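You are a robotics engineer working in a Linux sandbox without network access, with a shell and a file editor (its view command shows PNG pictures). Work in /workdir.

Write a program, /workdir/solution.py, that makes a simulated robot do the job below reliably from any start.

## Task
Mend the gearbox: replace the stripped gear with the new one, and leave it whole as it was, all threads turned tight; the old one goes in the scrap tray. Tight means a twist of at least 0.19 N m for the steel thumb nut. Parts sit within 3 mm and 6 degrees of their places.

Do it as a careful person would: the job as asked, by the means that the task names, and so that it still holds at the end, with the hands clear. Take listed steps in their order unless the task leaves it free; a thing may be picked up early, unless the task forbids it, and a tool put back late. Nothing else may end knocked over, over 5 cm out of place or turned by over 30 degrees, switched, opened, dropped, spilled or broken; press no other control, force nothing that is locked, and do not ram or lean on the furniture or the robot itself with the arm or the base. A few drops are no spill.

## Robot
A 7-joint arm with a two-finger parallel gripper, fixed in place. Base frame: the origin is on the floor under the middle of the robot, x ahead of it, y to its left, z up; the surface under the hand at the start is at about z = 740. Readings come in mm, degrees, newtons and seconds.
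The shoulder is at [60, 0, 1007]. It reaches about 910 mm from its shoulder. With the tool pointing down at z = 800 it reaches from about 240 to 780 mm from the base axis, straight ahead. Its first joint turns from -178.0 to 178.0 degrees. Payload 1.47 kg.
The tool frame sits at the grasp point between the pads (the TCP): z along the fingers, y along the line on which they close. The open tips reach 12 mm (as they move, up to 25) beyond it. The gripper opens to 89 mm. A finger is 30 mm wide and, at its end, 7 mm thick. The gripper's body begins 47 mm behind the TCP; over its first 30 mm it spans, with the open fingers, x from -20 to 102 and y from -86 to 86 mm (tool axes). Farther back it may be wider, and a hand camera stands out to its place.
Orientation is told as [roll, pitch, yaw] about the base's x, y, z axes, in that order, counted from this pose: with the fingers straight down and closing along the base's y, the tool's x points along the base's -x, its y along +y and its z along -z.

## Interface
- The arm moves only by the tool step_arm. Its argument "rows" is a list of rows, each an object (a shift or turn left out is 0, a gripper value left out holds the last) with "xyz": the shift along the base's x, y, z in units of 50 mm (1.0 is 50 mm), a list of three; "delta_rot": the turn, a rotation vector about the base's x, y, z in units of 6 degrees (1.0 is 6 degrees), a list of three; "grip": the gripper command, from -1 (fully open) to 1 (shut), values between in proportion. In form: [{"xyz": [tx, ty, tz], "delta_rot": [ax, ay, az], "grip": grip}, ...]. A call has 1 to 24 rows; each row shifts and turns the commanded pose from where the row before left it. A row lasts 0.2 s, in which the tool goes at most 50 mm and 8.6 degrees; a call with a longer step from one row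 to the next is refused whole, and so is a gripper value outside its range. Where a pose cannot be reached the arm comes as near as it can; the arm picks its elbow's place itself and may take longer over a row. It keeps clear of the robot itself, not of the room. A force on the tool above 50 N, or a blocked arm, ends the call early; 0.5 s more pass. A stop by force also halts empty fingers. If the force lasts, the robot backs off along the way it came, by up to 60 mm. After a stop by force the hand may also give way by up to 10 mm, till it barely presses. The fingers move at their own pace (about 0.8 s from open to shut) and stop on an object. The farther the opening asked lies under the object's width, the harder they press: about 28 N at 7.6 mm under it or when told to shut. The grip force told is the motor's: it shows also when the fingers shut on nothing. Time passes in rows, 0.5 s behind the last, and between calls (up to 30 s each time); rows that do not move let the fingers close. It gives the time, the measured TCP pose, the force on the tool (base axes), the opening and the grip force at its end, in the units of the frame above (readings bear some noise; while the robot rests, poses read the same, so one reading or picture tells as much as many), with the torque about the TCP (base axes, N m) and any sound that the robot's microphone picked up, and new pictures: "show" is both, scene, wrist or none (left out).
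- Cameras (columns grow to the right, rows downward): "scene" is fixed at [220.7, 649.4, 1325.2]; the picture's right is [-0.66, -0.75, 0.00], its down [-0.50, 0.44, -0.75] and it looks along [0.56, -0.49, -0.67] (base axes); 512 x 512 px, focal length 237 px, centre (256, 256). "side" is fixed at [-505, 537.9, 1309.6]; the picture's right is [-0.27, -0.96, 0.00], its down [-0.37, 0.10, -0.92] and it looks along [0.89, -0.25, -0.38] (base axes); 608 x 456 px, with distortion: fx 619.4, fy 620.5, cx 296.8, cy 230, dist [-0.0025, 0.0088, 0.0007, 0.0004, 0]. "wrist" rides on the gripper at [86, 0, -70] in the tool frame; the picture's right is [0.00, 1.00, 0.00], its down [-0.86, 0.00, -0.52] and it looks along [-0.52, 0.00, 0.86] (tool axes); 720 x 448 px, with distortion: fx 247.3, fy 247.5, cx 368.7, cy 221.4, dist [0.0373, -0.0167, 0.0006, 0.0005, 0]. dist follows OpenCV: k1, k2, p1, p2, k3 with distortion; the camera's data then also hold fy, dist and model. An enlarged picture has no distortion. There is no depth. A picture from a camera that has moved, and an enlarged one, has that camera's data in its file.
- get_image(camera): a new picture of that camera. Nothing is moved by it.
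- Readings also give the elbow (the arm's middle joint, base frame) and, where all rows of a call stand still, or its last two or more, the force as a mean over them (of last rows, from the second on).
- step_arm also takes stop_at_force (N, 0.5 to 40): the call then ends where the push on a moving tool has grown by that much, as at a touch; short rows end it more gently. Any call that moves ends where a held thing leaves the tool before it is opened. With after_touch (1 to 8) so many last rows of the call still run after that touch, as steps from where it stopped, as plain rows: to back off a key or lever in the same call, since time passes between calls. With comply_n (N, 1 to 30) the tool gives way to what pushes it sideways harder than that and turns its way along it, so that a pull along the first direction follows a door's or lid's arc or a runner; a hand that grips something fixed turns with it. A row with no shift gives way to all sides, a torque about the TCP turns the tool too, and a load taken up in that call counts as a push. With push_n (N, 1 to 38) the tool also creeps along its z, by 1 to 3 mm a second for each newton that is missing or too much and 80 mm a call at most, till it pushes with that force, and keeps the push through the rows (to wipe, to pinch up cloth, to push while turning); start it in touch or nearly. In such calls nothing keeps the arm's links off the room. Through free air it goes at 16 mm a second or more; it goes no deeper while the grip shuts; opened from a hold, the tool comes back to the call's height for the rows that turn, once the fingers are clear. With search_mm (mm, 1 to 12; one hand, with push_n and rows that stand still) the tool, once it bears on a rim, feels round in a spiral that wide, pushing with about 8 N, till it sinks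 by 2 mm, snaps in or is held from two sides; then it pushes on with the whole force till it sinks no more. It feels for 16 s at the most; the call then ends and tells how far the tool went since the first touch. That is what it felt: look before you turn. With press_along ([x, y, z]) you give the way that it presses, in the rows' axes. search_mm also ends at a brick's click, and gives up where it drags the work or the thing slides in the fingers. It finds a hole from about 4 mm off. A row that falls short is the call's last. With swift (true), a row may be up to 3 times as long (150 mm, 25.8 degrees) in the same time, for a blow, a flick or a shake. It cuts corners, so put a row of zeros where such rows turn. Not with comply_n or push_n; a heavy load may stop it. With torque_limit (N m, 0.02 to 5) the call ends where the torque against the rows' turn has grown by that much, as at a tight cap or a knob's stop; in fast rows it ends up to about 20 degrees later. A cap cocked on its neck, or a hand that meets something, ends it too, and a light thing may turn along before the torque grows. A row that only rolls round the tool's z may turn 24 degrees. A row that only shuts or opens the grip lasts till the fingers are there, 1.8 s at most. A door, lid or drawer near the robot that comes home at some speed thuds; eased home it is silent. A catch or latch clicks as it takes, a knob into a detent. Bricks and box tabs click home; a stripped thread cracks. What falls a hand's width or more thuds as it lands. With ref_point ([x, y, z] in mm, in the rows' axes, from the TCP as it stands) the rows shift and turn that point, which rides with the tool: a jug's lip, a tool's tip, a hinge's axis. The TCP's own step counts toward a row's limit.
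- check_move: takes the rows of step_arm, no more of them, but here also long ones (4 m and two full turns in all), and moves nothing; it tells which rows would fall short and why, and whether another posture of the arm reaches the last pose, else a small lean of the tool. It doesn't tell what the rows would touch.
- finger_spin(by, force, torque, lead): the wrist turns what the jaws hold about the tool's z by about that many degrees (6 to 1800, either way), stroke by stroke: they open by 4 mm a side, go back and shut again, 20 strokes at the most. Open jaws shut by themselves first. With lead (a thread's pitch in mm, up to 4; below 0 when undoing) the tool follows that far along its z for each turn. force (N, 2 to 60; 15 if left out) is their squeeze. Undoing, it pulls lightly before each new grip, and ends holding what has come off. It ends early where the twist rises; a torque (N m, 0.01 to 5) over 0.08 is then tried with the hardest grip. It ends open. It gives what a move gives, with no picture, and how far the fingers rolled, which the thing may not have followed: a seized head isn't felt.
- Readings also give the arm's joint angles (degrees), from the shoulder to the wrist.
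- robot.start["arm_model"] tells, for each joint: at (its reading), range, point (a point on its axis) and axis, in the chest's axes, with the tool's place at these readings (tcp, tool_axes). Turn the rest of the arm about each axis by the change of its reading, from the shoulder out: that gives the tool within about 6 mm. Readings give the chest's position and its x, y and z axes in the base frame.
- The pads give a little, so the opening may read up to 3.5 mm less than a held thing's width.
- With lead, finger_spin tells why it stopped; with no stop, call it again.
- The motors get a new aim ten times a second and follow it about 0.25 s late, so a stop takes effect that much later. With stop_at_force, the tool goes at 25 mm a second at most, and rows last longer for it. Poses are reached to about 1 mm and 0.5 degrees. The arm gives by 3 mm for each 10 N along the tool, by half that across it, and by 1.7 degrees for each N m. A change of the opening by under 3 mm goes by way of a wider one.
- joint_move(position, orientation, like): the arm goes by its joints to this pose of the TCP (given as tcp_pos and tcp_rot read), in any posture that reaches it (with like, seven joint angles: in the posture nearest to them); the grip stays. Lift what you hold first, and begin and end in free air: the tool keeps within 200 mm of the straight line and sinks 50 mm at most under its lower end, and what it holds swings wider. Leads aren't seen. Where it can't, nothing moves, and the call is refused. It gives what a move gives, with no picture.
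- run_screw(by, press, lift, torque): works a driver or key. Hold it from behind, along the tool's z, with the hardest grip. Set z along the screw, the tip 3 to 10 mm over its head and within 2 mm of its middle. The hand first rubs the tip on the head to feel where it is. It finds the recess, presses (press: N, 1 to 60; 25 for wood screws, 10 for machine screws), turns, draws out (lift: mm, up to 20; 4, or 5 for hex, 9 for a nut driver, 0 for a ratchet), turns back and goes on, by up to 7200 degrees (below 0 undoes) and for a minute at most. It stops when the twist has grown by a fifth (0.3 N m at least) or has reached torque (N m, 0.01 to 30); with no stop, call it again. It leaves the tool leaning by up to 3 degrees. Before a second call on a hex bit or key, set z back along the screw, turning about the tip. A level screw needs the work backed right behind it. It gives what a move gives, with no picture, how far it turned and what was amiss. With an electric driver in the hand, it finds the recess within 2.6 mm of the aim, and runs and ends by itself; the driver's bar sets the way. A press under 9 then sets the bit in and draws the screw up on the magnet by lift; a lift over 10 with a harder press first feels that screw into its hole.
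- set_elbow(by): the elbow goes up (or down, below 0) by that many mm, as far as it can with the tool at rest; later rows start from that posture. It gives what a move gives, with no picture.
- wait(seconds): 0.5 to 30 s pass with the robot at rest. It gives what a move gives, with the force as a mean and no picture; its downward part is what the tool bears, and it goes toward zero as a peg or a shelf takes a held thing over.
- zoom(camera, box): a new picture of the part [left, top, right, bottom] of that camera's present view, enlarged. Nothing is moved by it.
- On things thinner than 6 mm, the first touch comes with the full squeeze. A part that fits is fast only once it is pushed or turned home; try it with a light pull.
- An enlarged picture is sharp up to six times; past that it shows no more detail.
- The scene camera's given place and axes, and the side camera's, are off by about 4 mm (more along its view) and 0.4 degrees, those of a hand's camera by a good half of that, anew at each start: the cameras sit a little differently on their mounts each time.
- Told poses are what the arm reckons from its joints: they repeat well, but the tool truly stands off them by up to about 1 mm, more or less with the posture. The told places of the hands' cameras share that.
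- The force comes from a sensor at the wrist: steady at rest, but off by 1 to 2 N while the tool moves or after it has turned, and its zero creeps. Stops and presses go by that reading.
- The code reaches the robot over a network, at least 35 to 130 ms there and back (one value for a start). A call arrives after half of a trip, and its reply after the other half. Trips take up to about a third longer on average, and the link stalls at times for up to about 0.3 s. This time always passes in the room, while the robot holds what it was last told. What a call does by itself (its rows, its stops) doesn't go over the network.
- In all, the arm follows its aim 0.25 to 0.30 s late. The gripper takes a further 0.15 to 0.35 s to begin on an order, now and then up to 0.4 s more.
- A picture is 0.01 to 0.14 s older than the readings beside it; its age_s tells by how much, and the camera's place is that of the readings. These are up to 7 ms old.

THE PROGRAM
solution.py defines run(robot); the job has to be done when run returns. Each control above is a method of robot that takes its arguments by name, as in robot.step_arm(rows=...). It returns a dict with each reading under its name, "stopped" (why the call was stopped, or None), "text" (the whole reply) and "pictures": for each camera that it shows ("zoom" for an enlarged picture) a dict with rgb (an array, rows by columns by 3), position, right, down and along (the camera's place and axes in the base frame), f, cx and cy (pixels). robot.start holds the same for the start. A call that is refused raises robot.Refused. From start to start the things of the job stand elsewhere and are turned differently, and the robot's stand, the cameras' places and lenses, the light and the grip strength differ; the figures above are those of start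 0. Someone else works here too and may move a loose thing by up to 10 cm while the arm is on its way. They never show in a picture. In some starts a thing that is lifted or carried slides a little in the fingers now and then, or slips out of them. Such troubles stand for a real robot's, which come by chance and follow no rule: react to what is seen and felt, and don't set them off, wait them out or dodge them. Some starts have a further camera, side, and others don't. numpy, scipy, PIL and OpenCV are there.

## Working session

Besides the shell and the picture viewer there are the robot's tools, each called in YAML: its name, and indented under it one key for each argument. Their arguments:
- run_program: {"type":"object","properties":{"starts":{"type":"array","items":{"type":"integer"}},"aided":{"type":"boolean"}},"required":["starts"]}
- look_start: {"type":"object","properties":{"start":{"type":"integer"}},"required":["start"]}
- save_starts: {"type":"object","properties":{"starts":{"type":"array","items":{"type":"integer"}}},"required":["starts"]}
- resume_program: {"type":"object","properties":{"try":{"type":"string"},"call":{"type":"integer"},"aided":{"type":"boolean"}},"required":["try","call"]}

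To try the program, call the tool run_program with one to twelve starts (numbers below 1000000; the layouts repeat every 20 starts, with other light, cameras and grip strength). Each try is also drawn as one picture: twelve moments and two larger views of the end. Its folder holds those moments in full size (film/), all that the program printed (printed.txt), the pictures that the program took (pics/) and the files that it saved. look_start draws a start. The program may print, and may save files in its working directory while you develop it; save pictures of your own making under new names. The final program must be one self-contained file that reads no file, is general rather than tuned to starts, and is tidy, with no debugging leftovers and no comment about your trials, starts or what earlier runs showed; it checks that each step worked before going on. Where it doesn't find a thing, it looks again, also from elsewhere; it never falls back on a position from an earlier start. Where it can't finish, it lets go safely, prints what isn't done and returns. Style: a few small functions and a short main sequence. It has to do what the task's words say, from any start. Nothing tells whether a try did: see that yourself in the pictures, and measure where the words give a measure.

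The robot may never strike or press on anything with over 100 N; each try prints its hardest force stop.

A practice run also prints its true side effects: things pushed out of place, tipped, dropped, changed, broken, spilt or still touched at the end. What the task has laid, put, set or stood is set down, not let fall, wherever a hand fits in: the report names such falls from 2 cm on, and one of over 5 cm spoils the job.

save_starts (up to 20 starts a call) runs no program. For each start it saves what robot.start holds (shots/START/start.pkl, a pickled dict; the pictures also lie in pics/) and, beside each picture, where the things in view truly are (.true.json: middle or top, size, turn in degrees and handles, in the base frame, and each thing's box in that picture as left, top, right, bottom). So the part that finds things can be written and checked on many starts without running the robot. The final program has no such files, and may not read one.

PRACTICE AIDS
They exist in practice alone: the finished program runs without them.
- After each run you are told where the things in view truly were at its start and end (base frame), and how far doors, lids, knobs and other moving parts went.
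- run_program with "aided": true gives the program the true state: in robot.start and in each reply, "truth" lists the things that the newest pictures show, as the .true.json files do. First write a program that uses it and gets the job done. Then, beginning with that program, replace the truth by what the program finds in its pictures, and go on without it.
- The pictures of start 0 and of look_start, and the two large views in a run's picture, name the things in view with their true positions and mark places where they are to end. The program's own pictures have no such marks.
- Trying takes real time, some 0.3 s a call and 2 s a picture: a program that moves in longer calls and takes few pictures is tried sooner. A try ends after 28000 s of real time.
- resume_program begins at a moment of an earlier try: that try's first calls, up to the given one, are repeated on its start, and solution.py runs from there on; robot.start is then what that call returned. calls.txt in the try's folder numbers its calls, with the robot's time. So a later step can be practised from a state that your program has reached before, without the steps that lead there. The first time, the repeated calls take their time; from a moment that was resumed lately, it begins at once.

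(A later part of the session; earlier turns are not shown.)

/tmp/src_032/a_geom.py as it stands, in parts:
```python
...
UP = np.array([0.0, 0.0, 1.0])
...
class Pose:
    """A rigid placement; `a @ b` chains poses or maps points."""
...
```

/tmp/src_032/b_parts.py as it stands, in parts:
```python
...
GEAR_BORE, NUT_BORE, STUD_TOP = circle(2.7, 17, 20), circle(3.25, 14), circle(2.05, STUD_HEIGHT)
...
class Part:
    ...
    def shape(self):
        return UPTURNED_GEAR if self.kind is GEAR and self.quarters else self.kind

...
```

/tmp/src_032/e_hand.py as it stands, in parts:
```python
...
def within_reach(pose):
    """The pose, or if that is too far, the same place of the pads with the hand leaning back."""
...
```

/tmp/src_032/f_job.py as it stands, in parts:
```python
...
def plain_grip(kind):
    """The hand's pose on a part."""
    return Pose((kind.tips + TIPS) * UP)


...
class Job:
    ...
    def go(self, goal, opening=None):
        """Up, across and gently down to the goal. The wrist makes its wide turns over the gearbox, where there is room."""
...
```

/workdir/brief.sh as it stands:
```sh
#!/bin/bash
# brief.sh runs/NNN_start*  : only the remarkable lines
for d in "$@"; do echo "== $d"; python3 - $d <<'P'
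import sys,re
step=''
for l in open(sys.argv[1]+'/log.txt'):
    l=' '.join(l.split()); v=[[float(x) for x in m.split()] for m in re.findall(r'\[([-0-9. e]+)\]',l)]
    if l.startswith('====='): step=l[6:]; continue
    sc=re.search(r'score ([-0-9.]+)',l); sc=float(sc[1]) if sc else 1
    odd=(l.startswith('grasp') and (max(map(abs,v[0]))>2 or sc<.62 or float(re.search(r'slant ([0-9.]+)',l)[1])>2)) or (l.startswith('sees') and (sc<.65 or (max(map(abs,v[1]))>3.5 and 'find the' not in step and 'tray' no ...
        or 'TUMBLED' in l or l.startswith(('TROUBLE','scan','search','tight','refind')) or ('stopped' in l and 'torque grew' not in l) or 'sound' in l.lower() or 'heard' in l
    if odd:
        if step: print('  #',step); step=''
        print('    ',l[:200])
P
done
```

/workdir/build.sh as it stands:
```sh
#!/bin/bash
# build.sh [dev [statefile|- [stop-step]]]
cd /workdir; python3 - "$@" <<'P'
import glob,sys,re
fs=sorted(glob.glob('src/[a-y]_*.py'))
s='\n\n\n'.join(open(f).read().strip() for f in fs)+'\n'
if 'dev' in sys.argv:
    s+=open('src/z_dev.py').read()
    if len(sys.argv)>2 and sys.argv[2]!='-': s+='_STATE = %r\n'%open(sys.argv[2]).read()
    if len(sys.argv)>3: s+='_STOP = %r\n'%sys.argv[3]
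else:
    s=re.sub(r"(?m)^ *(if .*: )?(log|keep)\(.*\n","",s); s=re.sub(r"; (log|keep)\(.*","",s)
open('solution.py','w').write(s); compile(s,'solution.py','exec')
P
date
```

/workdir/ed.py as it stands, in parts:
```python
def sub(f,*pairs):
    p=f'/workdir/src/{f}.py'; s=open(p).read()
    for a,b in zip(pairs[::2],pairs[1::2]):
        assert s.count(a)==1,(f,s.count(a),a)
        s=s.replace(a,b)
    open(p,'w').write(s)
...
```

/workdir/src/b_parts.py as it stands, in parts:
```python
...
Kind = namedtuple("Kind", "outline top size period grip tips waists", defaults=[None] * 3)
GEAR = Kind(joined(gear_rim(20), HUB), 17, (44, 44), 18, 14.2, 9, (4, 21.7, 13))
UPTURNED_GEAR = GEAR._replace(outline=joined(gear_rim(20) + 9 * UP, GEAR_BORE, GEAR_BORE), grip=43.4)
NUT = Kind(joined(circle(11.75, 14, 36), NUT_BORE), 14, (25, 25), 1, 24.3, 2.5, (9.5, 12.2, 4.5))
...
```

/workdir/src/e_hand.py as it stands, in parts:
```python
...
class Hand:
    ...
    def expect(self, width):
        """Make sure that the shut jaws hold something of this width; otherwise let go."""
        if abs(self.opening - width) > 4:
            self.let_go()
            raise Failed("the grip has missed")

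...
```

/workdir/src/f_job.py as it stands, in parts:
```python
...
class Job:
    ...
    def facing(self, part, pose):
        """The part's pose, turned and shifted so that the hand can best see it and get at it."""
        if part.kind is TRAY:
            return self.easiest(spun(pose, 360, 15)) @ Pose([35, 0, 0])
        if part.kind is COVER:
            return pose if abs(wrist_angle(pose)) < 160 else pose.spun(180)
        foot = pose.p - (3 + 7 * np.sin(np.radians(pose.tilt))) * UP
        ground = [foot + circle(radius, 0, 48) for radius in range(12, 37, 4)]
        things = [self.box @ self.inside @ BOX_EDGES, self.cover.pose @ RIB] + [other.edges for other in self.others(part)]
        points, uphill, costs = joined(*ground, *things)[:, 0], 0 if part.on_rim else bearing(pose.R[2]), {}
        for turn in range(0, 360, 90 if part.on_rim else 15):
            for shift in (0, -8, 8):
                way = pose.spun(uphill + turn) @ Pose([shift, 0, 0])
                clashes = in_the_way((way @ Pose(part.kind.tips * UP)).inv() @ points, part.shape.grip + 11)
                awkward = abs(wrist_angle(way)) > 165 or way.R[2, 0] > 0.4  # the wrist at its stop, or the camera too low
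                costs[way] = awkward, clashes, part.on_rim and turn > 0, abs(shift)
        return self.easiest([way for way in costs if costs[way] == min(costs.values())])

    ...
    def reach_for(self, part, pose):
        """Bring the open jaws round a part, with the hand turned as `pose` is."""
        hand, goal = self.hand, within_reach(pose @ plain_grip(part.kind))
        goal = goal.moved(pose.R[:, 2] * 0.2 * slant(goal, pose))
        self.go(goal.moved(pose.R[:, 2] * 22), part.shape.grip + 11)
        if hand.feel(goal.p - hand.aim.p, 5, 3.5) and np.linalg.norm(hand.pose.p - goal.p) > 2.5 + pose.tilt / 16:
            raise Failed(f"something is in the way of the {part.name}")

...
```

```bash
cd /workdir && python3 - <<'P'
from ed import *
sub('b_parts',"18, 14.2, 9, (4, 21.7, 13))","18, 14.2, 11, (4, 21.7, 13))","GEAR_BORE, GEAR_BORE), grip=43.4)","GEAR_BORE, GEAR_BORE), grip=43.4, tips=9)")
sub('f_job',"Pose(part.kind.tips * UP)","Pose(part.shape.tips * UP)","within_reach(pose @ plain_grip(part.kind))","within_reach(pose @ plain_grip(part.shape))")
sub('e_hand','''        """Make sure that the shut jaws hold something of this width; otherwise let go."""
        if abs(self.opening - width) > 4:''','''        """Make sure that the jaws have shut unhindered on something of this width; otherwise let go."""
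        if self.now["stopped"] or abs(self.opening - width) > 4:''')
P
./build.sh dev; grep -n "_STOP" src/z_dev.py
```

```text
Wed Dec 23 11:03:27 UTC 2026
40:    if name == _STOP: raise _Stop
43:_STOP = None
```

run_program:
  starts: [113,114,115,116,117,118,119,120]

```text
start 113: the program ran to its end; ended at 616 s after 313 calls; force stops 0; side effects: none; picture: runs/036_start113/film.png
truly, at the start (base frame, mm): gearbox housing middle [451.0, 347.0, 784.0], turned -64.0 degrees; large gear middle [460.0, 315.0, 796.0], turned -64.0 degrees; new gear middle [600.0, 278.0, 759.0], turned -124.0 degrees; gear cover middle [446.0, 344.0, 815.0], turned -64.0 degrees; steel thumb nut middle [416.0, 407.0, 817.0], turned -64.0 degrees; steel thumb nut middle [476.0, 282.0, 817.0], turned -64.0 degrees; stripped gear middle [442.0, 355.0, 796.0], turned -64.0 degrees; scrap top [544.0, 476.0, 752.0], turned 17.0 degrees; brown work mat middle [475.0, 336.0, 745.0], turned -45.0 degrees; scrap tray middle [545.0, 477.0, 762.0], turned 17.0 degrees; red t-shirt middle [312.0, 802.0, 779.0], its own corners (two of the hem, then the upper outer ends) [[373.0, 778.0, 745.0], [304.0, 780.0, 745.0], [245.0, 886.0, 745.0], [323.0, 847.0, 745.0]], the middle of its top edge [314.0, 826.0, 823.0], 17% lying open
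truly, at the end (base frame, mm): gearbox housing middle [452.0, 346.0, 784.0], turned -66.0 degrees; large gear middle [460.0, 313.0, 796.0], turned -66.0 degrees; new gear middle [442.0, 353.0, 796.0], turned -12.0 degrees; gear cover middle [447.0, 342.0, 815.0], turned -66.0 degrees; steel thumb nut middle [418.0, 406.0, 817.0], turned 91.0 degrees; steel thumb nut middle [475.0, 280.0, 817.0], turned 105.0 degrees; stripped gear middle [544.0, 477.0, 760.0], turned 101.0 degrees; scrap top [545.0, 477.0, 752.0], turned 18.0 degrees; brown work mat middle [475.0, 336.0, 745.0], turned -45.0 degrees; scrap tray middle [546.0, 478.0, 762.0], turned 18.0 degrees; gearbox leaflet middle [693.0, 618.0, 873.0], turned -54.0 degrees
Thumb nut 1 is tightened to 0.33 N m.
start the second nut: the grip has missed
Thumb nut 2 is tightened to 0.33 N m.
The gearbox is mended.

start 114: the program ran to its end; ended at 613 s after 330 calls; force stops 0; side effects: none; picture: runs/036_start114/film.png
truly, at the start (base frame, mm): gearbox housing middle [465.0, 309.0, 784.0], turned -31.0 degrees; brass pinion middle [424.0, 327.0, 796.0], turned -31.0 degrees; large gear middle [490.0, 287.0, 796.0], turned -31.0 degrees; new gear middle [633.0, 183.0, 759.0], turned -143.0 degrees; gear cover middle [462.0, 304.0, 815.0], turned -31.0 degrees; steel thumb nut middle [403.0, 340.0, 817.0], turned -31.0 degrees; steel thumb nut middle [521.0, 268.0, 817.0], turned -31.0 degrees; stripped gear middle [452.0, 311.0, 796.0], turned -31.0 degrees; scrap top [422.0, 498.0, 755.0], turned -51.0 degrees
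truly, at the end (base frame, mm): gearbox housing middle [465.0, 310.0, 784.0], turned -31.0 degrees; brass pinion middle [424.0, 327.0, 796.0], turned -30.0 degrees; large gear middle [490.0, 288.0, 796.0], turned -31.0 degrees; new gear middle [451.0, 311.0, 796.0], turned 150.0 degrees; gear cover middle [461.0, 304.0, 815.0], turned -31.0 degrees; steel thumb nut middle [402.0, 340.0, 817.0], turned 132.0 degrees; steel thumb nut middle [521.0, 269.0, 817.0], turned -66.0 degrees; stripped gear middle [422.0, 499.0, 763.0], turned -17.0 degrees; scrap top [423.0, 498.0, 755.0], turned -51.0 degrees; brown work mat middle [509.0, 304.0, 745.0], turned -51.0 degrees; scrap tray middle [423.0, 498.0, 765.0], turned -51.0 degrees; gearbox leaflet middle [716.0, 527.0, 873.0], turned -45.0 degrees
start the first nut: a move was cut short
The thumb nut has slipped out of the fingers.
start the first nut: the thumb nut did not come up
Thumb nut 1 is tightened to 0.27 N m.
Thumb nut 2 is tightened to 0.28 N m.
The gearbox is mended.

start 115: the program ran to its end; ended at 546 s after 269 calls; force stops 0; side effects: none; picture: runs/036_start115/film.png
truly, at the start (base frame, mm): gearbox housing middle [461.0, 283.0, 784.0], turned -41.0 degrees; brass pinion middle [424.0, 307.0, 796.0], turned -41.0 degrees; large gear middle [482.0, 257.0, 796.0], turned -41.0 degrees; new gear middle [569.0, 184.0, 759.0], turned -145.0 degrees; gear cover middle [458.0, 278.0, 815.0], turned -41.0 degrees; steel thumb nut middle [406.0, 324.0, 817.0], turned -41.0 degrees; steel thumb nut middle [510.0, 233.0, 817.0], turned -41.0 degrees; stripped gear middle [450.0, 287.0, 796.0], turned -41.0 degrees; scrap top [330.0, 400.0, 755.0], turned -147.0 degrees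; brown work mat middle [452.0, 299.0, 745.0], turned -36.0 degrees; scrap tray middle [330.0, 400.0, 765.0], turned -147.0 degrees
truly, at the end (base frame, mm): gearbox housing middle [461.0, 283.0, 784.0], turned -42.0 degrees; brass pinion middle [424.0, 308.0, 796.0], turned -41.0 degrees; large gear middle [482.0, 257.0, 796.0], turned -42.0 degrees; new gear middle [448.0, 287.0, 796.0], turned 138.0 degrees; gear cover middle [457.0, 279.0, 815.0], turned -42.0 degrees; steel thumb nut middle [406.0, 325.0, 817.0], turned 125.0 degrees; steel thumb nut middle [508.0, 233.0, 817.0], turned -63.0 degrees; stripped gear middle [331.0, 403.0, 763.0], turned -21.0 degrees; scrap top [330.0, 401.0, 755.0], turned -147.0 degrees; brown work mat middle [452.0, 299.0, 745.0], turned -36.0 degrees; scrap tray middle [330.0, 401.0, 765.0], turned -147.0 degrees; gearbox leaflet middle [681.0, 559.0, 873.0], turned -57.0 degrees
Thumb nut 1 is tightened to 0.33 N m.
Thumb nut 2 is tightened to 0.32 N m.
The gearbox is mended.

start 116: the program ran to its end; ended at 571 s after 283 calls; force stops 0; side effects: none; picture: runs/036_start116/film.png
truly, at the start (base frame, mm): gearbox housing middle [462.0, 248.0, 784.0], turned -40.0 degrees; brass pinion middle [425.0, 271.0, 796.0], turned -40.0 degrees; large gear middle [484.0, 222.0, 796.0], turned -40.0 degrees; new gear middle [462.0, 407.0, 759.0], turned -159.0 degrees; gear cover middle [458.0, 243.0, 815.0], turned -40.0 degrees; steel thumb nut middle [405.0, 287.0, 817.0], turned -40.0 degrees; steel thumb nut middle [511.0, 199.0, 817.0], turned -40.0 degrees; stripped gear middle [450.0, 251.0, 796.0], turned -40.0 degrees; scrap top [347.0, 449.0, 755.0], turned -44.0 degrees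; brown work mat middle [455.0, 266.0, 745.0], turned -44.0 degrees
truly, at the end (base frame, mm): gearbox housing middle [460.0, 246.0, 784.0], turned -39.0 degrees; brass pinion middle [422.0, 269.0, 796.0], turned -38.0 degrees; large gear middle [482.0, 220.0, 796.0], turned -39.0 degrees; new gear middle [447.0, 248.0, 796.0], turned 87.0 degrees; gear cover middle [457.0, 241.0, 815.0], turned -39.0 degrees; steel thumb nut middle [403.0, 285.0, 817.0], turned 119.0 degrees; steel thumb nut middle [510.0, 198.0, 817.0], turned -73.0 degrees; stripped gear middle [346.0, 450.0, 763.0], turned -9.0 degrees; scrap top [347.0, 449.0, 755.0], turned -44.0 degrees; brown work mat middle [455.0, 267.0, 745.0], turned -44.0 degrees; scrap tray middle [347.0, 449.0, 765.0], turned -44.0 degrees; gearbox leaflet middle [793.0, 436.0, 873.0], turned -65.0 degrees
Thumb nut 1 is tightened to 0.34 N m.
Thumb nut 2 is tightened to 0.32 N m.
The gearbox is mended.

start 117: the program ran to its end; ended at 548 s after 267 calls; force stops 0; side effects: none; picture: runs/036_start117/film.png
truly, at the start (base frame, mm): gearbox housing middle [355.0, 327.0, 784.0], turned -82.0 degrees; brass pinion middle [343.0, 370.0, 796.0], turned -82.0 degrees; large gear middle [353.0, 294.0, 796.0], turned -82.0 degrees; new gear middle [476.0, 250.0, 759.0], turned 29.0 degrees; gear cover middle [349.0, 327.0, 815.0], turned -82.0 degrees; steel thumb nut middle [340.0, 395.0, 817.0], turned -82.0 degrees; steel thumb nut middle [358.0, 258.0, 817.0], turned -82.0 degrees; stripped gear middle [348.0, 338.0, 796.0], turned -82.0 degrees; scrap top [245.0, 479.0, 755.0], turned -37.0 degrees; scrap tray middle [245.0, 479.0, 765.0], turned -37.0 degrees
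truly, at the end (base frame, mm): gearbox housing middle [354.0, 326.0, 784.0], turned -82.0 degrees; brass pinion middle [342.0, 369.0, 796.0], turned -83.0 degrees; large gear middle [353.0, 293.0, 796.0], turned -83.0 degrees; gear cover middle [348.0, 325.0, 815.0], turned -83.0 degrees; steel thumb nut middle [339.0, 394.0, 817.0], turned 110.0 degrees; steel thumb nut middle [357.0, 257.0, 817.0], turned -151.0 degrees; stripped gear middle [246.0, 480.0, 763.0], turned -60.0 degrees; scrap top [245.0, 479.0, 755.0], turned -37.0 degrees; brown work mat middle [377.0, 313.0, 745.0], turned -37.0 degrees; scrap tray middle [245.0, 479.0, 765.0], turned -37.0 degrees; gearbox leaflet middle [612.0, 541.0, 873.0], turned -52.0 degrees
Thumb nut 1 is tightened to 0.31 N m.
Thumb nut 2 is tightened to 0.37 N m.
The gearbox is mended.

start 118: the program ran to its end; ended at 614 s after 299 calls; force stops 0; side effects: none; picture: runs/036_start118/film.png
truly, at the start (base frame, mm): gearbox housing middle [444.0, 272.0, 784.0], turned -51.0 degrees; brass pinion middle [411.0, 302.0, 796.0], turned -51.0 degrees; large gear middle [460.0, 243.0, 796.0], turned -51.0 degrees; new gear middle [624.0, 226.0, 759.0], turned 19.0 degrees; gear cover middle [439.0, 268.0, 815.0], turned -51.0 degrees; steel thumb nut middle [395.0, 322.0, 817.0], turned -51.0 degrees; steel thumb nut middle [483.0, 215.0, 817.0], turned -51.0 degrees; stripped gear middle [433.0, 278.0, 796.0], turned -51.0 degrees; scrap top [279.0, 422.0, 755.0], turned -35.0 degrees; brown work mat middle [417.0, 260.0, 745.0], turned -35.0 degrees; scrap tray middle [279.0, 422.0, 765.0], turned -35.0 degrees; gearbox leaflet middle [574.0, 535.0, 873.0], turned -44.0 degrees
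truly, at the end (base frame, mm): gearbox housing middle [443.0, 272.0, 784.0], turned -51.0 degrees; brass pinion middle [410.0, 302.0, 796.0], turned -51.0 degrees; large gear middle [459.0, 242.0, 796.0], turned -51.0 degrees; new gear middle [430.0, 277.0, 796.0], turned -51.0 degrees; gear cover middle [438.0, 268.0, 815.0], turned -51.0 degrees; steel thumb nut middle [395.0, 321.0, 817.0], turned 139.0 degrees; steel thumb nut middle [481.0, 214.0, 817.0], turned 156.0 degrees; stripped gear middle [281.0, 424.0, 763.0], turned -29.0 degrees; scrap top [280.0, 422.0, 755.0], turned -35.0 degrees; brown work mat middle [417.0, 261.0, 745.0], turned -35.0 degrees; scrap tray middle [280.0, 422.0, 765.0], turned -35.0 degrees; gearbox leaflet middle [574.0, 535.0, 873.0], turned -44.0 degrees
start the first nut: a move was cut short
The thumb nut has slipped out of the fingers.
start the first nut: the grip has missed
Thumb nut 1 is tightened to 0.37 N m.
Thumb nut 2 is tightened to 0.36 N m.
The gearbox is mended.

start 119: the program ran to its end; ended at 534 s after 264 calls; force stops 0; side effects: none; picture: runs/036_start119/film.png
truly, at the start (base frame, mm): gearbox housing middle [475.0, 315.0, 784.0], turned -40.0 degrees; brass pinion middle [437.0, 338.0, 796.0], turned -40.0 degrees; large gear middle [496.0, 289.0, 796.0], turned -40.0 degrees; new gear middle [632.0, 197.0, 759.0], turned -46.0 degrees; gear cover middle [471.0, 310.0, 815.0], turned -40.0 degrees; steel thumb nut middle [418.0, 354.0, 817.0], turned -40.0 degrees; steel thumb nut middle [524.0, 266.0, 817.0], turned -40.0 degrees; stripped gear middle [463.0, 318.0, 796.0], turned -40.0 degrees; scrap top [326.0, 435.0, 755.0], turned -41.0 degrees
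truly, at the end (base frame, mm): gearbox housing middle [474.0, 314.0, 784.0], turned -40.0 degrees; brass pinion middle [437.0, 338.0, 796.0], turned -40.0 degrees; large gear middle [496.0, 288.0, 796.0], turned -40.0 degrees; new gear middle [462.0, 317.0, 796.0], turned -112.0 degrees; gear cover middle [470.0, 310.0, 815.0], turned -40.0 degrees; steel thumb nut middle [418.0, 354.0, 817.0], turned 137.0 degrees; steel thumb nut middle [523.0, 265.0, 817.0], turned -70.0 degrees; stripped gear middle [327.0, 437.0, 763.0], turned -19.0 degrees; scrap top [326.0, 435.0, 755.0], turned -41.0 degrees; scrap tray middle [326.0, 435.0, 765.0], turned -41.0 degrees; brown work mat middle [445.0, 260.0, 745.0], turned -41.0 degrees; gearbox leaflet middle [682.0, 453.0, 873.0], turned -32.0 degrees
Thumb nut 1 is tightened to 0.34 N m.
Thumb nut 2 is tightened to 0.32 N m.
The gearbox is mended.

start 120: the program ran to its end; ended at 642 s after 317 calls; force stops 0; side effects: none; picture: runs/036_start120/film.png
truly, at the start (base frame, mm): gearbox housing middle [564.0, 287.0, 784.0], turned -35.0 degrees; brass pinion middle [525.0, 308.0, 796.0], turned -35.0 degrees; large gear middle [588.0, 263.0, 796.0], turned -35.0 degrees; new gear middle [734.0, 144.0, 759.0], turned 57.0 degrees; gear cover middle [561.0, 282.0, 815.0], turned -35.0 degrees; steel thumb nut middle [504.0, 322.0, 817.0], turned -35.0 degrees; steel thumb nut middle [617.0, 242.0, 817.0], turned -35.0 degrees; stripped gear middle [552.0, 290.0, 796.0], turned -35.0 degrees; scrap top [426.0, 409.0, 755.0], turned 98.0 degrees; scrap tray middle [426.0, 409.0, 765.0], turned 98.0 degrees; brown work mat middle [527.0, 286.0, 745.0], turned -45.0 degrees
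truly, at the end (base frame, mm): gearbox housing middle [564.0, 287.0, 784.0], turned -35.0 degrees; brass pinion middle [524.0, 308.0, 796.0], turned -35.0 degrees; large gear middle [587.0, 263.0, 796.0], turned -35.0 degrees; new gear middle [551.0, 289.0, 796.0], turned -16.0 degrees; gear cover middle [560.0, 282.0, 815.0], turned -35.0 degrees; steel thumb nut middle [504.0, 322.0, 817.0], turned 118.0 degrees; steel thumb nut middle [616.0, 242.0, 817.0], turned -101.0 degrees; stripped gear middle [426.0, 411.0, 763.0], turned -17.0 degrees; scrap top [426.0, 409.0, 755.0], turned 98.0 degrees; brown work mat middle [527.0, 287.0, 745.0], turned -45.0 degrees; scrap tray middle [426.0, 409.0, 765.0], turned 98.0 degrees; gearbox leaflet middle [807.0, 469.0, 873.0], turned -34.0 degrees
fit the new gear: a move was cut short
The new gear has slipped out of the fingers.
fit the new gear: a move was cut short
The new gear has slipped out of the fingers.
Thumb nut 1 is tightened to 0.32 N m.
Thumb nut 2 is tightened to 0.30 N m.
The gearbox is mended.
```

```bash
cd /workdir && for d in runs/036_start*; do grep -m1 -A5 "sees stripped" $d/log.txt | cut -c1-130 | sed -n '1p;4,5p' | tr '\n' '#' | sed 's/  */ /g' | cut -c1-330; done; ./brief.sh runs/036_start*
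```

```text
 sees stripped gear [439.98 354.3 787. ] [-0.67 -0.35 -0.5 ] tilt 0.02 score 0.87 #111 t254 439.2 354.1 822.7 | 0.0 0.3 -160.8 F -0.2 -0.3 0.0 Mz 0.0 w 25.3 0 q7 30 stop_a=5#112 t256 439.2 354.0 822.6 | 0.0 0.3 -160.8 F -0.4 0.0 -0.2 Mz 0.0 w 14.1 26 q7 30#
 sees stripped gear [451.29 310.07 786.89] [-0.21 -0.31 -0.21] tilt 0.13 score 0.85 #109 t240 451.5 309.8 822.7 | -0.2 -0.2 -112.1 F 0.0 -0.2 0.0 Mz 0.0 w 25.2 0 q7 -24 stop_a=5#110 t242 451.3 310.3 822.7 | -0.2 -0.2 -112.1 F 1.2 -0.7 -0.1 Mz -0.01 w 13.5 20 q7 -24#
 sees stripped gear [449.07 286.29 787.41] [-0.35 -0.26 -0.39] tilt 0.25 score 0.86 #109 t243 449.6 285.6 823.2 | -0.1 0.1 -122.2 F -0.1 -0.1 0.0 Mz -0.01 w 24.8 0 q7 -16 stop_a=5#110 t244 449.5 285.7 823.4 | -0.1 0.1 -122.2 F -0.4 -0.1 0.2 Mz -0.01 w 13.6 28 q7 -16#
 sees stripped gear [448.68 249.65 787.18] [ 0.12 -0.67 -0.02] tilt 0.25 score 0.85 #109 t242 448.1 249.6 822.9 | 0.0 0.0 -120.6 F -0.1 0.1 -0.1 Mz 0.01 w 24.8 0 q7 -18 stop_a=5#110 t244 448.1 249.6 822.9 | 0.0 0.0 -120.6 F 0.0 -0.1 0.3 Mz 0.01 w 13.6 28 q7 -18#
 sees stripped gear [346.68 337.48 787.05] [-0.55 -0.18 -0.35] tilt 0.24 score 0.87 #109 t241 346.7 337.5 823.4 | 0.0 0.3 -178.1 F 0.0 0.1 -0.1 Mz 0.0 w 24.8 0 q7 54 stop_a=5#110 t242 346.7 337.5 823.3 | 0.0 0.3 -178.1 F 0.0 0.0 -0.2 Mz -0.01 w 14.0 28 q7 54#
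 sees stripped gear [429.98 277.16 786.65] [ 0.1 -0.22 -0.35] tilt 0.07 score 0.86 #109 t246 429.7 276.5 822.7 | 0.2 -0.1 -131.4 F -0.2 -0.1 0.4 Mz 0.0 w 24.9 0 q7 -4 stop_a=5#110 t248 429.6 276.5 822.5 | 0.1 -0.1 -131.4 F 0.2 0.1 0.4 Mz 0.0 w 13.6 28 q7 -4#
 sees stripped gear [461.41 317.24 786.5 ] [ 0.02 -0.27 -0.6 ] tilt 0.22 score 0.86 #109 t238 461.9 316.7 822.3 | -0.2 0.0 -135.9 F 0.1 -0.1 0.0 Mz 0.0 w 24.8 0 q7 2 stop_a=5#110 t239 461.7 316.9 822.4 | -0.2 0.0 -135.5 F 0.0 0.2 -0.2 Mz 0.0 w 14.0 28 q7 2#
 sees stripped gear [550.56 288.25 786.93] [ 0.05 -0.58 -0.37] tilt 0.02 score 0.85 #109 t251 550.6 288.6 822.8 | -0.4 0.0 -116.4 F 0.2 0.2 0.2 Mz 0.0 w 24.8 0 q7 -28 stop_a=5#110 t252 550.5 288.6 822.9 | -0.4 0.0 -116.4 F 0.1 0.3 0.3 Mz -0.01 w 13.6 28 q7 -28#
== runs/036_start113
  # find the scrap tray after call 22
     sees scrap tray [545.65 477.15 741.81] [-3.44 -6.84 -8.69] tilt 4.74 score 0.78
     sees scrap tray [545.7 476.68 741.67] [ 0.05 -0.47 -0.14] tilt 4.7 score 0.79
  # take off the cover after call 88
     grasp cover [ 0.13 0.31 -8. ] slant 0.38 score 0.89
  # lay the stripped gear in the scrap tray after call 104
     sees scrap tray [545.71 477.04 742. ] [0.01 0.36 0.33] tilt 5.32 score 0.78
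     sees stripped gear [543.89 475.46 750.66] [-1.09 -1.44 -1.34] tilt 7.1 score 0.91
  # fit the new gear after call 124
     139 t310 440.3 353.7 824.1 | 1.1 0.8 -58.4 F 0.7 0.5 0.6 Mz 0.0 w 14.1 26 q7 -69 push_n=6 search=3 the tool went since the first touch: [-0.6, -0.9, 0.1] stopped in row 3: it sank and bears again, or 
     search
  # fit the cover after call 143
     grasp cover [-0.54 -0.08 -5.86] slant 0.12 score 0.85
  # tighten the first nut after call 177
     tight 0.33 peak 0.4 steps 25 idle 0.01
     sees thumb nut [417.73 406.68 809.3 ] [ 3.81 0.65 -0.2 ] tilt 0.32 score 0.96
  # start the second nut after call 231
     TROUBLE the grip has missed
     sees thumb nut [541.46 211.9 760.87] [ 9.5 -3.83 10.37] tilt 54.98 score 0.05
     scan [(array([562.41, 275.58, 739.5 ]), 0.99), (array([561.89, 276.63, 750.5 ]), 1.01), (array([560.84, 277.68, 759.5 ]), 0.99), (array([560.31, 278.73, 770.5 ]), 0.98), (array([558.74, 280.3 , 787.5 
  # tighten the second nut after call 261
     tight 0.33 peak 0.37 steps 20 idle 0.01
== runs/036_start114
  # start the first nut after call 157
     167 t338 577.8 222.1 826.4 | -1.0 0.5 133.2 F 0.8 0.3 1.8 Mz 0.0 w 0.0 16 q7 71 stopped in row 3: the held thing left the tool; the commanded pose is now the measured one
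     TROUBLE a move was cut short
     179 t356 575.6 222.9 797.4 | 0.2 0.1 133.4 F -0.2 -0.1 -0.1 Mz 0.0 w 0.0 16 q7 71 stop_a=10 stopped in row 7: the held thing left the tool; the commanded pose is now the measured one
     TROUBLE the thumb nut did not come up
  # tighten the first nut after call 198
     tight 0.27 peak 0.28 steps 27 idle 0.02
  # tighten the second nut after call 271
     tight 0.28 peak 0.31 steps 27 idle 0.02
== runs/036_start115
  # tighten the first nut after call 174
     tight 0.33 peak 0.36 steps 7 idle -0.04
  # tighten the second nut after call 227
     tight 0.32 peak 0.33 steps 10 idle -0.05
== runs/036_start116
  # fit the cover after call 140
     154 t328 459.0 241.8 835.9 | -0.4 0.2 139.4 F 0.2 0.5 0.4 Mz 0.07 w 14.0 28 q7 77 push_n=6 search=3 the tool went since the first touch: [0.2, -1.4, 0.0] stopped in row 3: it sank and bears again, or 
     search
  # tighten the first nut after call 175
     tight 0.34 peak 0.34 steps 4 idle 0.01
  # tighten the second nut after call 225
     tight 0.32 peak 0.35 steps 26 idle 0.01
== runs/036_start117
  # take off the cover after call 86
     grasp cover [-0.58 -0.52 -5.25] slant 0.13 score 0.88
  # tighten the first nut after call 174
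     tight 0.31 peak 0.37 steps 6 idle 0.02
  # tighten the second nut after call 226
     tight 0.37 peak 0.39 steps 9 idle 0.02
== runs/036_start118
  # start the first nut after call 157
     167 t345 485.4 210.7 870.1 | -0.3 -0.3 123.1 F -0.6 0.3 1.1 Mz -0.01 w 0.0 23 q7 86 stopped in row 7: the held thing left the tool; the commanded pose is now the measured one
     TROUBLE a move was cut short
     sees thumb nut [460.78 202.96 758.86] [-26.06 -7.58 8.86] tilt 29.12 score 0.27
     scan [(array([538.3 , 156.46, 739. ]), 0.96), (array([536.72, 161.71, 750. ]), 0.99), (array([535.15, 165.91, 759. ]), 0.97), (array([533.57, 171.16, 770. ]), 0.96), (array([530.95, 179.04, 787. ]), 0
     TROUBLE the grip has missed
     sees thumb nut [521.81 170.58 750.42] [-15.09 8.77 0.42] tilt 0.36 score 0.03
     scan [(array([608.3 , 203.29, 739. ]), 0.98), (array([606.73, 204.86, 750. ]), 1.01), (array([605.15, 205.91, 759. ]), 0.99), (array([603.05, 207.49, 770. ]), 0.98), (array([599.9 , 210.11, 787. ]), 0
  # tighten the first nut after call 204
     tight 0.37 peak 0.39 steps 9 idle -0.01
  # tighten the second nut after call 259
     tight 0.36 peak 0.37 steps 8 idle 0.0
== runs/036_start119
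  # tighten the first nut after call 174
     tight 0.34 peak 0.35 steps 5 idle 0.0
  # tighten the second nut after call 225
     tight 0.32 peak 0.32 steps 7 idle 0.0
== runs/036_start120
  # fit the new gear after call 122
     132 t288 640.4 214.2 869.7 | -0.2 -0.1 -131.3 F 1.2 0.6 0.2 Mz 0.0 w 0.0 23 q7 -25 stopped in row 8: the held thing left the tool; the commanded pose is now the measured one
     TROUBLE a move was cut short
     sees new gear [623.39 201.7 745.64] [-18.06 -15.3 -4.66] tilt 55.74 score 0.21
     scan [(array([737.16, 138.4 , 739.3 ]), 0.53), (array([734.07, 144.04, 750.3 ]), 0.6), (array([732.24, 149.07, 759.3 ]), 0.56), (array([729.15, 154.72, 770.3 ]), 0.48), (array([584.8 , 266.02, 787.3 ]
     149 t321 609.5 243.2 871.3 | -0.3 0.0 -125.1 F 1.0 2.2 1.4 Mz 0.03 w 0.0 23 q7 -27 stopped in row 9: the held thing left the tool; the commanded pose is now the measured one
     TROUBLE a move was cut short
     sees new gear [589.04 238.83 763.27] [-21.57 -2.42 12.97] tilt 43.38 score 0.27 TUMBLEDTUMBLED
     scan [(array([718.99, 151.24, 739.3 ]), 0.51), (array([715.28, 158.14, 750.3 ]), 0.59), (array([712.18, 163.16, 759.3 ]), 0.57), (array([708.47, 169.44, 770.3 ]), 0.46), (array([584.51, 266.7 , 787.3 
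     171 t366 550.4 288.3 823.3 | -1.2 0.2 142.3 F 0.4 0.5 0.0 Mz -0.01 w 13.2 28 q7 68 push_n=6 search=3 the tool went since the first touch: [-0.9, -0.7, 0.0] stopped in row 3: it sank and bears again, o
     search
  # tighten the first nut after call 210
     tight 0.32 peak 0.34 steps 7 idle 0.01
  # tighten the second nut after call 263
     tight 0.3 peak 0.34 steps 22 idle 0.01
```

```bash
cd /workdir && sed -n '/===== fit the new gear/,/===== fit the cover/p' runs/036_start120/log.txt | sed 's/  */ /g' | cut -c1-200; echo; sed -n '/===== start the second nut/,/===== tighten the second/p' runs/036_start113/log.txt | sed 's/  */ /g' | cut -c1-200 | head -30
```

```text
 ===== fit the new gear after call 122
123 t272 537.2 248.8 870.8 | -0.3 -0.2 -125.0 F -0.1 0.1 0.3 Mz 0.0 w 59.6 0 q7 -24
 phases [9.02 9.03] 0.85 [-0.04 0.11 0. ] 0.04
125 t276 733.5 143.4 870.8 | -0.1 -0.4 -140.4 F 0.1 0.0 0.0 Mz 0.01 w 59.6 0 q7 -25
 sees new gear [733.48 143.88 750.48] [ 0.27 -0.2 0.18] tilt 0.04 score 0.97 
127 t278 733.6 143.5 870.9 | -0.1 -0.3 -140.9 F 0.0 0.0 0.0 Mz 0.0 w 24.8 0 q7 -25
128 t281 733.4 143.4 808.7 | -0.1 -0.3 -140.9 F -0.1 -0.1 0.6 Mz 0.01 w 24.8 0 q7 -25 stop_a=10
129 t283 733.3 143.3 786.3 | -0.1 -0.4 -140.9 F 0.0 0.0 -0.4 Mz -0.01 w 24.8 0 q7 -25 stop_a=5
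130 t284 733.2 143.3 786.2 | -0.1 -0.4 -140.9 F 0.0 -0.2 -0.1 Mz -0.01 w 13.2 28 q7 -25
131 t286 733.3 143.0 806.3 | -0.1 -0.4 -140.9 F -0.1 0.2 -0.5 Mz 0.0 w 13.2 28 q7 -25 stop_a=10
132 t288 640.4 214.2 869.7 | -0.2 -0.1 -131.3 F 1.2 0.6 0.2 Mz 0.0 w 0.0 23 q7 -25 stopped in row 8: the held thing left the tool; the commanded pose is now the measured one
133 t289 641.2 216.4 870.8 | 0.0 -0.2 -131.3 F -0.2 0.4 0.2 Mz 0.0 w 0.0 23 q7 -24
 off [0.8 2.2 1.1] [-0.21 -0.08 0. ]
 TROUBLE a move was cut short
134 t292 641.5 216.6 871.3 | -0.1 -0.1 144.5 F -0.1 0.0 -0.2 Mz 0.0 w 59.6 0 q7 55
 sees new gear [623.39 201.7 745.64] [-18.06 -15.3 -4.66] tilt 55.74 score 0.21 
136 t298 641.5 216.5 981.3 | 0.0 0.0 -99.6 F -0.4 0.5 -0.3 Mz 0.01 w 60.0 0 q7 -55
 scan [(array([737.16, 138.4 , 739.3 ]), 0.53), (array([734.07, 144.04, 750.3 ]), 0.6), (array([732.24, 149.07, 759.3 ]), 0.56), (array([729.15, 154.72, 770.3 ]), 0.48), (array([584.8 , 266.02, 787.3 
138 t302 734.0 144.4 871.6 | -0.1 0.0 -108.8 F -0.1 0.1 -0.3 Mz 0.0 w 60.0 0 q7 -55
 sees new gear [735.45 143.37 750.09] [ 1.37 -0.67 -0.21] tilt 0.11 score 0.98 
140 t304 536.4 249.6 871.0 | 0.0 -0.3 -125.4 F -0.2 0.4 0.0 Mz -0.01 w 60.0 0 q7 -23
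 phases [9.03 9.03] 0.84 [ 0.09 -0.17 0. ] -0.02
142 t308 735.3 143.0 870.7 | -0.2 0.1 -137.5 F -0.5 0.0 -0.5 Mz 0.0 w 59.6 0 q7 -28
 sees new gear [735.44 143.55 750.25] [-0.05 0.11 -0.05] tilt 0.04 score 0.97 
144 t310 735.3 143.3 871.2 | -0.2 0.2 -137.5 F 0.0 0.3 0.1 Mz 0.01 w 24.8 0 q7 -28
145 t313 735.0 143.5 808.4 | -0.2 0.2 -137.5 F 0.1 -0.4 0.0 Mz -0.01 w 24.8 0 q7 -28 stop_a=10
146 t315 735.6 143.6 786.8 | -0.1 0.2 -137.5 F 0.1 0.5 -0.2 Mz 0.0 w 24.8 0 q7 -28 stop_a=5
147 t317 735.6 143.6 786.9 | -0.2 0.2 -137.5 F 0.0 0.4 -0.2 Mz 0.0 w 13.2 28 q7 -28
148 t319 735.5 143.3 806.3 | -0.2 0.2 -137.5 F -0.2 -0.3 0.2 Mz -0.01 w 13.2 27 q7 -28 stop_a=10
149 t321 609.5 243.2 871.3 | -0.3 0.0 -125.1 F 1.0 2.2 1.4 Mz 0.03 w 0.0 23 q7 -27 stopped in row 9: the held thing left the tool; the commanded pose is now the measured one
150 t322 610.8 241.5 871.5 | -0.1 -0.1 -125.3 F 0.0 0.2 0.2 Mz 0.0 w 0.0 23 q7 -27
 off [ 1.3 -1.7 0.2] [-0.2 -0.11 -0.2 ]
 TROUBLE a move was cut short
151 t324 610.3 241.5 871.6 | 0.3 0.1 -74.1 F -0.3 0.5 -0.7 Mz 0.0 w 59.6 0 q7 -75
 sees new gear [589.04 238.83 763.27] [-21.57 -2.42 12.97] tilt 43.38 score 0.27 TUMBLEDTUMBLED
153 t328 610.8 241.0 981.7 | 0.3 0.1 -96.3 F -0.4 0.0 0.0 Mz -0.01 w 60.0 0 q7 -55
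 scan [(array([718.99, 151.24, 739.3 ]), 0.51), (array([715.28, 158.14, 750.3 ]), 0.59), (array([712.18, 163.16, 759.3 ]), 0.57), (array([708.47, 169.44, 770.3 ]), 0.46), (array([584.51, 266.7 , 787.3
155 t332 715.0 157.6 871.6 | 0.1 0.0 -105.4 F 0.1 0.5 0.2 Mz 0.0 w 60.0 0 q7 -56
 sees new gear [716.41 156.67 749.86] [ 1.12 -1.47 -0.44] tilt 0.11 score 0.97 
157 t334 536.1 249.7 871.2 | 0.2 0.2 -125.1 F -0.2 0.1 0.2 Mz 0.01 w 59.6 0 q7 -23
 phases [9.02 9.05] 0.83 [0.41 0.06 0. ] 0.02
159 t338 716.3 156.5 871.1 | -0.1 0.1 -134.2 F -0.1 0.2 0.2 Mz 0.0 w 59.6 0 q7 -30
 sees new gear [716.3 156.81 750.04] [-0.17 -0.06 -0.26] tilt 0.04 score 0.97 
161 t340 716.4 156.5 871.5 | 0.0 0.2 -134.2 F 0.0 -0.1 0.2 Mz 0.0 w 24.8 0 q7 -30
162 t343 716.6 156.5 808.4 | 0.0 0.1 -134.2 F -0.1 0.1 0.4 Mz 0.0 w 24.8 0 q7 -29 stop_a=10
163 t345 716.9 156.6 786.4 | 0.0 0.2 -134.2 F 0.1 0.1 -0.2 Mz 0.01 w 24.8 0 q7 -29 stop_a=5
164 t346 717.0 156.7 786.6 | 0.0 0.2 -134.2 F -0.1 0.4 -0.3 Mz 0.0 w 13.2 28 q7 -29
165 t348 716.6 156.6 806.9 | 0.0 0.2 -134.2 F 0.1 0.2 -0.5 Mz 0.0 w 13.2 28 q7 -29 stop_a=10
166 t352 550.7 288.3 871.3 | 0.2 -0.1 142.1 F -0.1 -0.1 -0.4 Mz 0.01 w 13.2 28 q7 68
167 t353 551.1 288.4 858.8 | 0.2 -0.1 142.1 F -0.1 0.1 0.0 Mz 0.0 w 13.2 28 q7 68 stop_a=10
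 grasp new gear [-0.23 0.61 0.3 ] slant 0.01 score 0.71
 -> [ 0.54 0.06 -36.3 ] -6.12
169 t356 551.1 288.6 844.2 | 0.2 -0.1 142.1 F 0.1 0.2 0.2 Mz 0.0 w 13.2 28 q7 68
170 t358 551.2 288.9 839.3 | 0.2 -0.1 142.1 F 0.2 -0.1 -0.2 Mz -0.01 w 13.2 28 q7 68 stop_a=4 TOUCH
 lower [-0.13 0.28 15.7 ]
171 t366 550.4 288.3 823.3 | -1.2 0.2 142.3 F 0.4 0.5 0.0 Mz -0.01 w 13.2 28 q7 68 push_n=6 search=3 the tool went since the first touch: [-0.9, -0.7, 0.0] stopped in row 3: it sank and bears again, o
 search
172 t368 550.4 288.4 823.2 | -1.2 0.2 142.3 F 0.1 0.0 0.3 Mz 0.0 w 23.2 0 q7 68
173 t369 549.7 288.0 843.0 | -1.2 0.2 142.3 F 0.1 0.0 0.0 Mz 0.0 w 23.2 0 q7 68
174 t370 550.4 287.6 871.6 | 0.3 -0.1 142.3 F -0.2 -0.4 -0.2 Mz 0.0 w 60.4 0 q7 68
 sees new gear [550.49 288.81 787.17] [-0.01 -0.3 0.17] tilt 0.17 score 0.93 
 ===== fit the cover after call 175

 ===== start the second nut after call 231
232 t470 444.2 343.7 872.2 | -0.2 0.0 155.6 F -0.1 0.1 0.9 Mz 0.01 w 60.2 0 q7 67
 off [-1.2 -0.5 0.7] [ 0.18 -0.08 0.09]
 stud [ 0.58 -0.68 0. ] 0.98
234 t472 531.7 215.0 872.2 | -0.1 0.0 137.6 F -0.2 0.4 0.8 Mz 0.01 w 60.2 0 q7 66
 sees thumb nut [531.91 215.79 750.03] [-0.09 -0.04 -0.47] tilt 0.58 score 0.88 
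236 t474 531.6 215.4 872.2 | -0.1 0.1 137.7 F -0.1 0.2 0.9 Mz 0.01 w 34.9 0 q7 66
237 t477 531.3 215.2 800.5 | -0.1 0.0 137.7 F 0.1 -0.2 -0.1 Mz 0.01 w 34.9 0 q7 65 stop_a=10
238 t479 531.6 215.3 778.5 | -0.1 0.0 137.7 F -0.1 -0.2 0.4 Mz 0.0 w 34.9 0 q7 65 stop_a=5
239 t481 531.5 215.3 778.5 | -0.1 0.0 137.7 F 0.0 -0.3 0.2 Mz 0.0 w 0.0 21 q7 65
240 t482 531.5 215.3 778.5 | -0.1 0.0 137.7 F 0.2 -0.3 0.3 Mz 0.0 w 9.9 0 q7 65
 TROUBLE the grip has missed
241 t484 444.5 344.4 872.0 | -0.1 -0.1 155.6 F 0.0 0.0 -0.3 Mz -0.01 w 60.5 0 q7 67
 stud [ 0.32 -0.85 0. ] 0.98
243 t486 531.1 214.9 871.9 | -0.1 -0.1 137.5 F 0.1 -0.1 0.1 Mz 0.0 w 60.5 0 q7 66
 off [-0.9 -0.8 0.4] [0.14 0.01 0.19]
 sees thumb nut [541.46 211.9 760.87] [ 9.5 -3.83 10.37] tilt 54.98 score 0.05 
245 t494 531.3 215.1 982.1 | -0.1 -0.1 -95.4 F 0.2 -0.4 -0.3 Mz 0.0 w 60.5 0 q7 -58
 scan [(array([562.41, 275.58, 739.5 ]), 0.99), (array([561.89, 276.63, 750.5 ]), 1.01), (array([560.84, 277.68, 759.5 ]), 0.99), (array([560.31, 278.73, 770.5 ]), 0.98), (array([558.74, 280.3 , 787.5
247 t496 560.6 276.0 872.0 | 0.0 0.2 -65.0 F 0.1 -0.1 -0.3 Mz -0.01 w 60.5 0 q7 -82
 off [-1.3 -0.6 0.5] [0.18 0.08 0.44]
 sees thumb nut [562.32 276.22 750.25] [ 0.43 -0.4 -0.25] tilt 0.41 score 0.89 
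249 t498 560.7 275.9 872.2 | 0.1 0.2 -65.1 F 0.1 -0.3 -0.4 Mz 0.0 w 35.2 0 q7 -82
 off [-1.2 -0.7 0.7] [ 0.22 -0.01 0.34]
250 t502 561.6 275.9 800.3 | 0.1 0.2 -65.1 F -0.1 0.3 0.1 Mz 0.0 w 35.2 0 q7 -80 stop_a=10
251 t504 561.2 276.0 777.8 | 0.0 0.2 -65.1 F 0.2 -0.3 0.1 Mz 0.01 w 35.2 0 q7 -80 stop_a=5
252 t505 561.5 276.2 778.1 | 0.1 0.2 -65.1 F 0.3 -0.1 0.3 Mz 0.0 w 25.0 26 q7 -80
253 t507 561.6 275.8 799.1 | 0.1 0.2 -65.1 F 0.1 -0.2 -0.5 Mz 0.0 w 25.0 26 q7 -80 stop_a=10
 off [-0.7 -0.4 1.1] [ 0.22 -0.01 0.34]
254 t510 474.4 279.9 862.6 | 0.0 -0.1 -2.8 F 0.1 0.2 -0.7 Mz 0.0 w 25.0 26 q7 -137
```

```bash
cd /workdir && python3 - <<'P'
import glob,re
from collections import defaultdict
sl=defaultdict(list); out=defaultdict(list)
for d in sorted(glob.glob('runs/0[123]*_start*')):
    try: L=open(d+'/log.txt').read().split('\n')
    except: L=[]
    for l in L:
        m=re.match(r'\s*grasp (.*?) \[(.*?)\]',l)
        if m:
            v=[float(x) for x in m[2].split()]
            if max(map(abs,v))>2: sl[m[1]].append((d[5:],[round(x,1) for x in v]))
    try:
        for l in open(d+'/printed.txt'):
            m=re.match(r'The (.*) has slipped',l)
            if m: out[m[1]].append(d[5:])
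    except: pass
for k,v in sl.items():
    print(k,len(v)); print('  ',v[-22:])
for k,v in out.items(): print(k,v)
P
```

```text
cover 29
   [('021_start31', [1.6, -2.8, -1.5]), ('021_start33', [0.7, -0.2, -2.5]), ('021_start33', [-0.3, -0.4, -7.1]), ('021_start38', [-0.1, -0.3, -5.2]), ('021_start39', [0.5, 0.5, -3.0]), ('024_start40', [0.6, 0.3, -6.5]), ('024_start41', [-0.2, -0.1, -9.4]), ('024_start41', [-0.1, 0.2, -3.6]), ('024_start42', [0.8, 0.5, -6.2]), ('024_start48', [-0.4, -0.3, -7.0]), ('024_start51', [-0.1, 0.7, -5.6]), ('028_start52', [0.2, 0.6, -4.2]), ('030_start75', [-0.6, 0.4, -2.8]), ('030_start79', [0.5, 0.2, -4.5]), ('031_start128', [0.2, -0.6, -7.5]), ('031_start88', [0.6, 0.5, -4.0]), ('031_start89', [0.3, -0.0, -8.1]), ('031_start91', [-0.6, 0.2, -5.1]), ('031_start91', [0.9, 0.3, -6.1]), ('036_start113', [0.1, 0.3, -8.0]), ('036_start113', [-0.5, -0.1, -5.9]), ('036_start117', [-0.6, -0.5, -5.2])]
thumb nut 11
   [('013_start13', [3.9, 3.1, -2.3]), ('013_start13', [3.2, -0.0, -0.2]), ('013_start13', [6.0, 3.0, -8.0]), ('013_start13', [7.5, 1.6, -8.1]), ('013_start13', [11.8, 1.7, -4.7]), ('013_start13', [11.0, 2.1, -2.9]), ('013_start4', [10.3, -1.6, -2.1]), ('013_start4', [-2.9, -0.7, -1.5]), ('014_start23', [3.2, 0.1, 0.5]), ('030_start75', [-2.3, 0.3, -0.2]), ('030_start78', [0.5, 0.9, -8.6])]
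stripped gear 1
   [('023_start1', [5.8, -0.9, 1.1])]
thumb nut ['012_start8', '013_start1', '013_start10', '013_start13', '013_start13', '013_start17', '013_start17', '013_start4', '013_start4', '013_start4', '013_start8', '013_start9', '019_start9', '021_start30', '021_start33', '023_start0', '023_start14', '023_start14', '023_start2', '023_start7', '024_start48', '025_start48', '029_start67', '029_start67', '029_start67', '029_start68', '031_start128', '031_start128', '032_start101', '032_start96', '033_start112', '036_start114', '036_start118']
stripped gear ['013_start13', '013_start17', '013_start2', '023_start0', '023_start1', '023_start14', '023_start19', '023_start4']
new gear ['013_start13', '019_start9', '021_start28', '023_start0', '023_start19', '023_start2', '023_start6', '033_start112', '036_start120', '036_start120']
cover ['013_start17', '019_start3', '019_start9', '021_start31', '023_start0', '023_start0', '023_start14', '023_start2', '023_start4', '023_start6']
```

```bash
cd /workdir && cp /tmp/solution_033.py solution.py
```

```text
(no output)
```

run_program:
  starts: [120]

```text
start 120: the program ran to its end; ended at 609 s after 309 calls; force stops 0; side effects: none; picture: runs/037_start120/film.png
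truly, at the start (base frame, mm): gearbox housing middle [564.0, 287.0, 784.0], turned -35.0 degrees; brass pinion middle [525.0, 308.0, 796.0], turned -35.0 degrees; large gear middle [588.0, 263.0, 796.0], turned -35.0 degrees; new gear middle [734.0, 144.0, 759.0], turned 57.0 degrees; gear cover middle [561.0, 282.0, 815.0], turned -35.0 degrees; steel thumb nut middle [504.0, 322.0, 817.0], turned -35.0 degrees; steel thumb nut middle [617.0, 242.0, 817.0], turned -35.0 degrees; stripped gear middle [552.0, 290.0, 796.0], turned -35.0 degrees; scrap top [426.0, 409.0, 755.0], turned 98.0 degrees; scrap tray middle [426.0, 409.0, 765.0], turned 98.0 degrees; brown work mat middle [527.0, 286.0, 745.0], turned -45.0 degrees
truly, at the end (base frame, mm): gearbox housing middle [563.0, 286.0, 784.0], turned -36.0 degrees; brass pinion middle [524.0, 308.0, 796.0], turned -35.0 degrees; large gear middle [585.0, 262.0, 796.0], turned -37.0 degrees; new gear middle [550.0, 288.0, 796.0], turned -18.0 degrees; gear cover middle [558.0, 282.0, 815.0], turned -36.0 degrees; steel thumb nut middle [504.0, 323.0, 817.0], turned 152.0 degrees; steel thumb nut middle [615.0, 241.0, 817.0], turned -83.0 degrees; stripped gear middle [427.0, 410.0, 763.0], turned -17.0 degrees; scrap top [426.0, 409.0, 755.0], turned 98.0 degrees; brown work mat middle [527.0, 286.0, 745.0], turned -45.0 degrees; scrap tray middle [426.0, 409.0, 765.0], turned 98.0 degrees; gearbox leaflet middle [807.0, 469.0, 873.0], turned -34.0 degrees
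Thumb nut 1 is tightened to 0.30 N m.
start the second nut: the grip has missed
start the second nut: the thumb nut did not come up
Thumb nut 2 is tightened to 0.32 N m.
The gearbox is mended.
```

```bash
cd /workdir && ./build.sh && cp solution.py /tmp/solution_038.py && rm -rf /tmp/src_038 && cp -r src /tmp/src_038 && diff /tmp/solution_033.py solution.py; md5sum solution.py
```

```text
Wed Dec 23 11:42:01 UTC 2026
152,153c152,153
< GEAR = Kind(joined(gear_rim(20), HUB), 17, (44, 44), 18, 14.2, 9, (4, 21.7, 13))
< UPTURNED_GEAR = GEAR._replace(outline=joined(gear_rim(20) + 9 * UP, GEAR_BORE, GEAR_BORE), grip=43.4)
---
> GEAR = Kind(joined(gear_rim(20), HUB), 17, (44, 44), 18, 14.2, 11, (4, 21.7, 13))
> UPTURNED_GEAR = GEAR._replace(outline=joined(gear_rim(20) + 9 * UP, GEAR_BORE, GEAR_BORE), grip=43.4, tips=9)
792,793c792,793
<         """Make sure that the shut jaws hold something of this width; otherwise let go."""
<         if abs(self.opening - width) > 4:
---
>         """Make sure that the jaws have shut unhindered on something of this width; otherwise let go."""
>         if self.now["stopped"] or abs(self.opening - width) > 4:
921c921
<                 clashes = in_the_way((way @ Pose(part.kind.tips * UP)).inv() @ points, part.shape.grip + 11)
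---
>                 clashes = in_the_way((way @ Pose(part.shape.tips * UP)).inv() @ points, part.shape.grip + 11)
986c986
<         hand, goal = self.hand, within_reach(pose @ plain_grip(part.kind))
---
>         hand, goal = self.hand, within_reach(pose @ plain_grip(part.shape))
9df90c551e8f084d06ec7bca5b24f64e  solution.py
```

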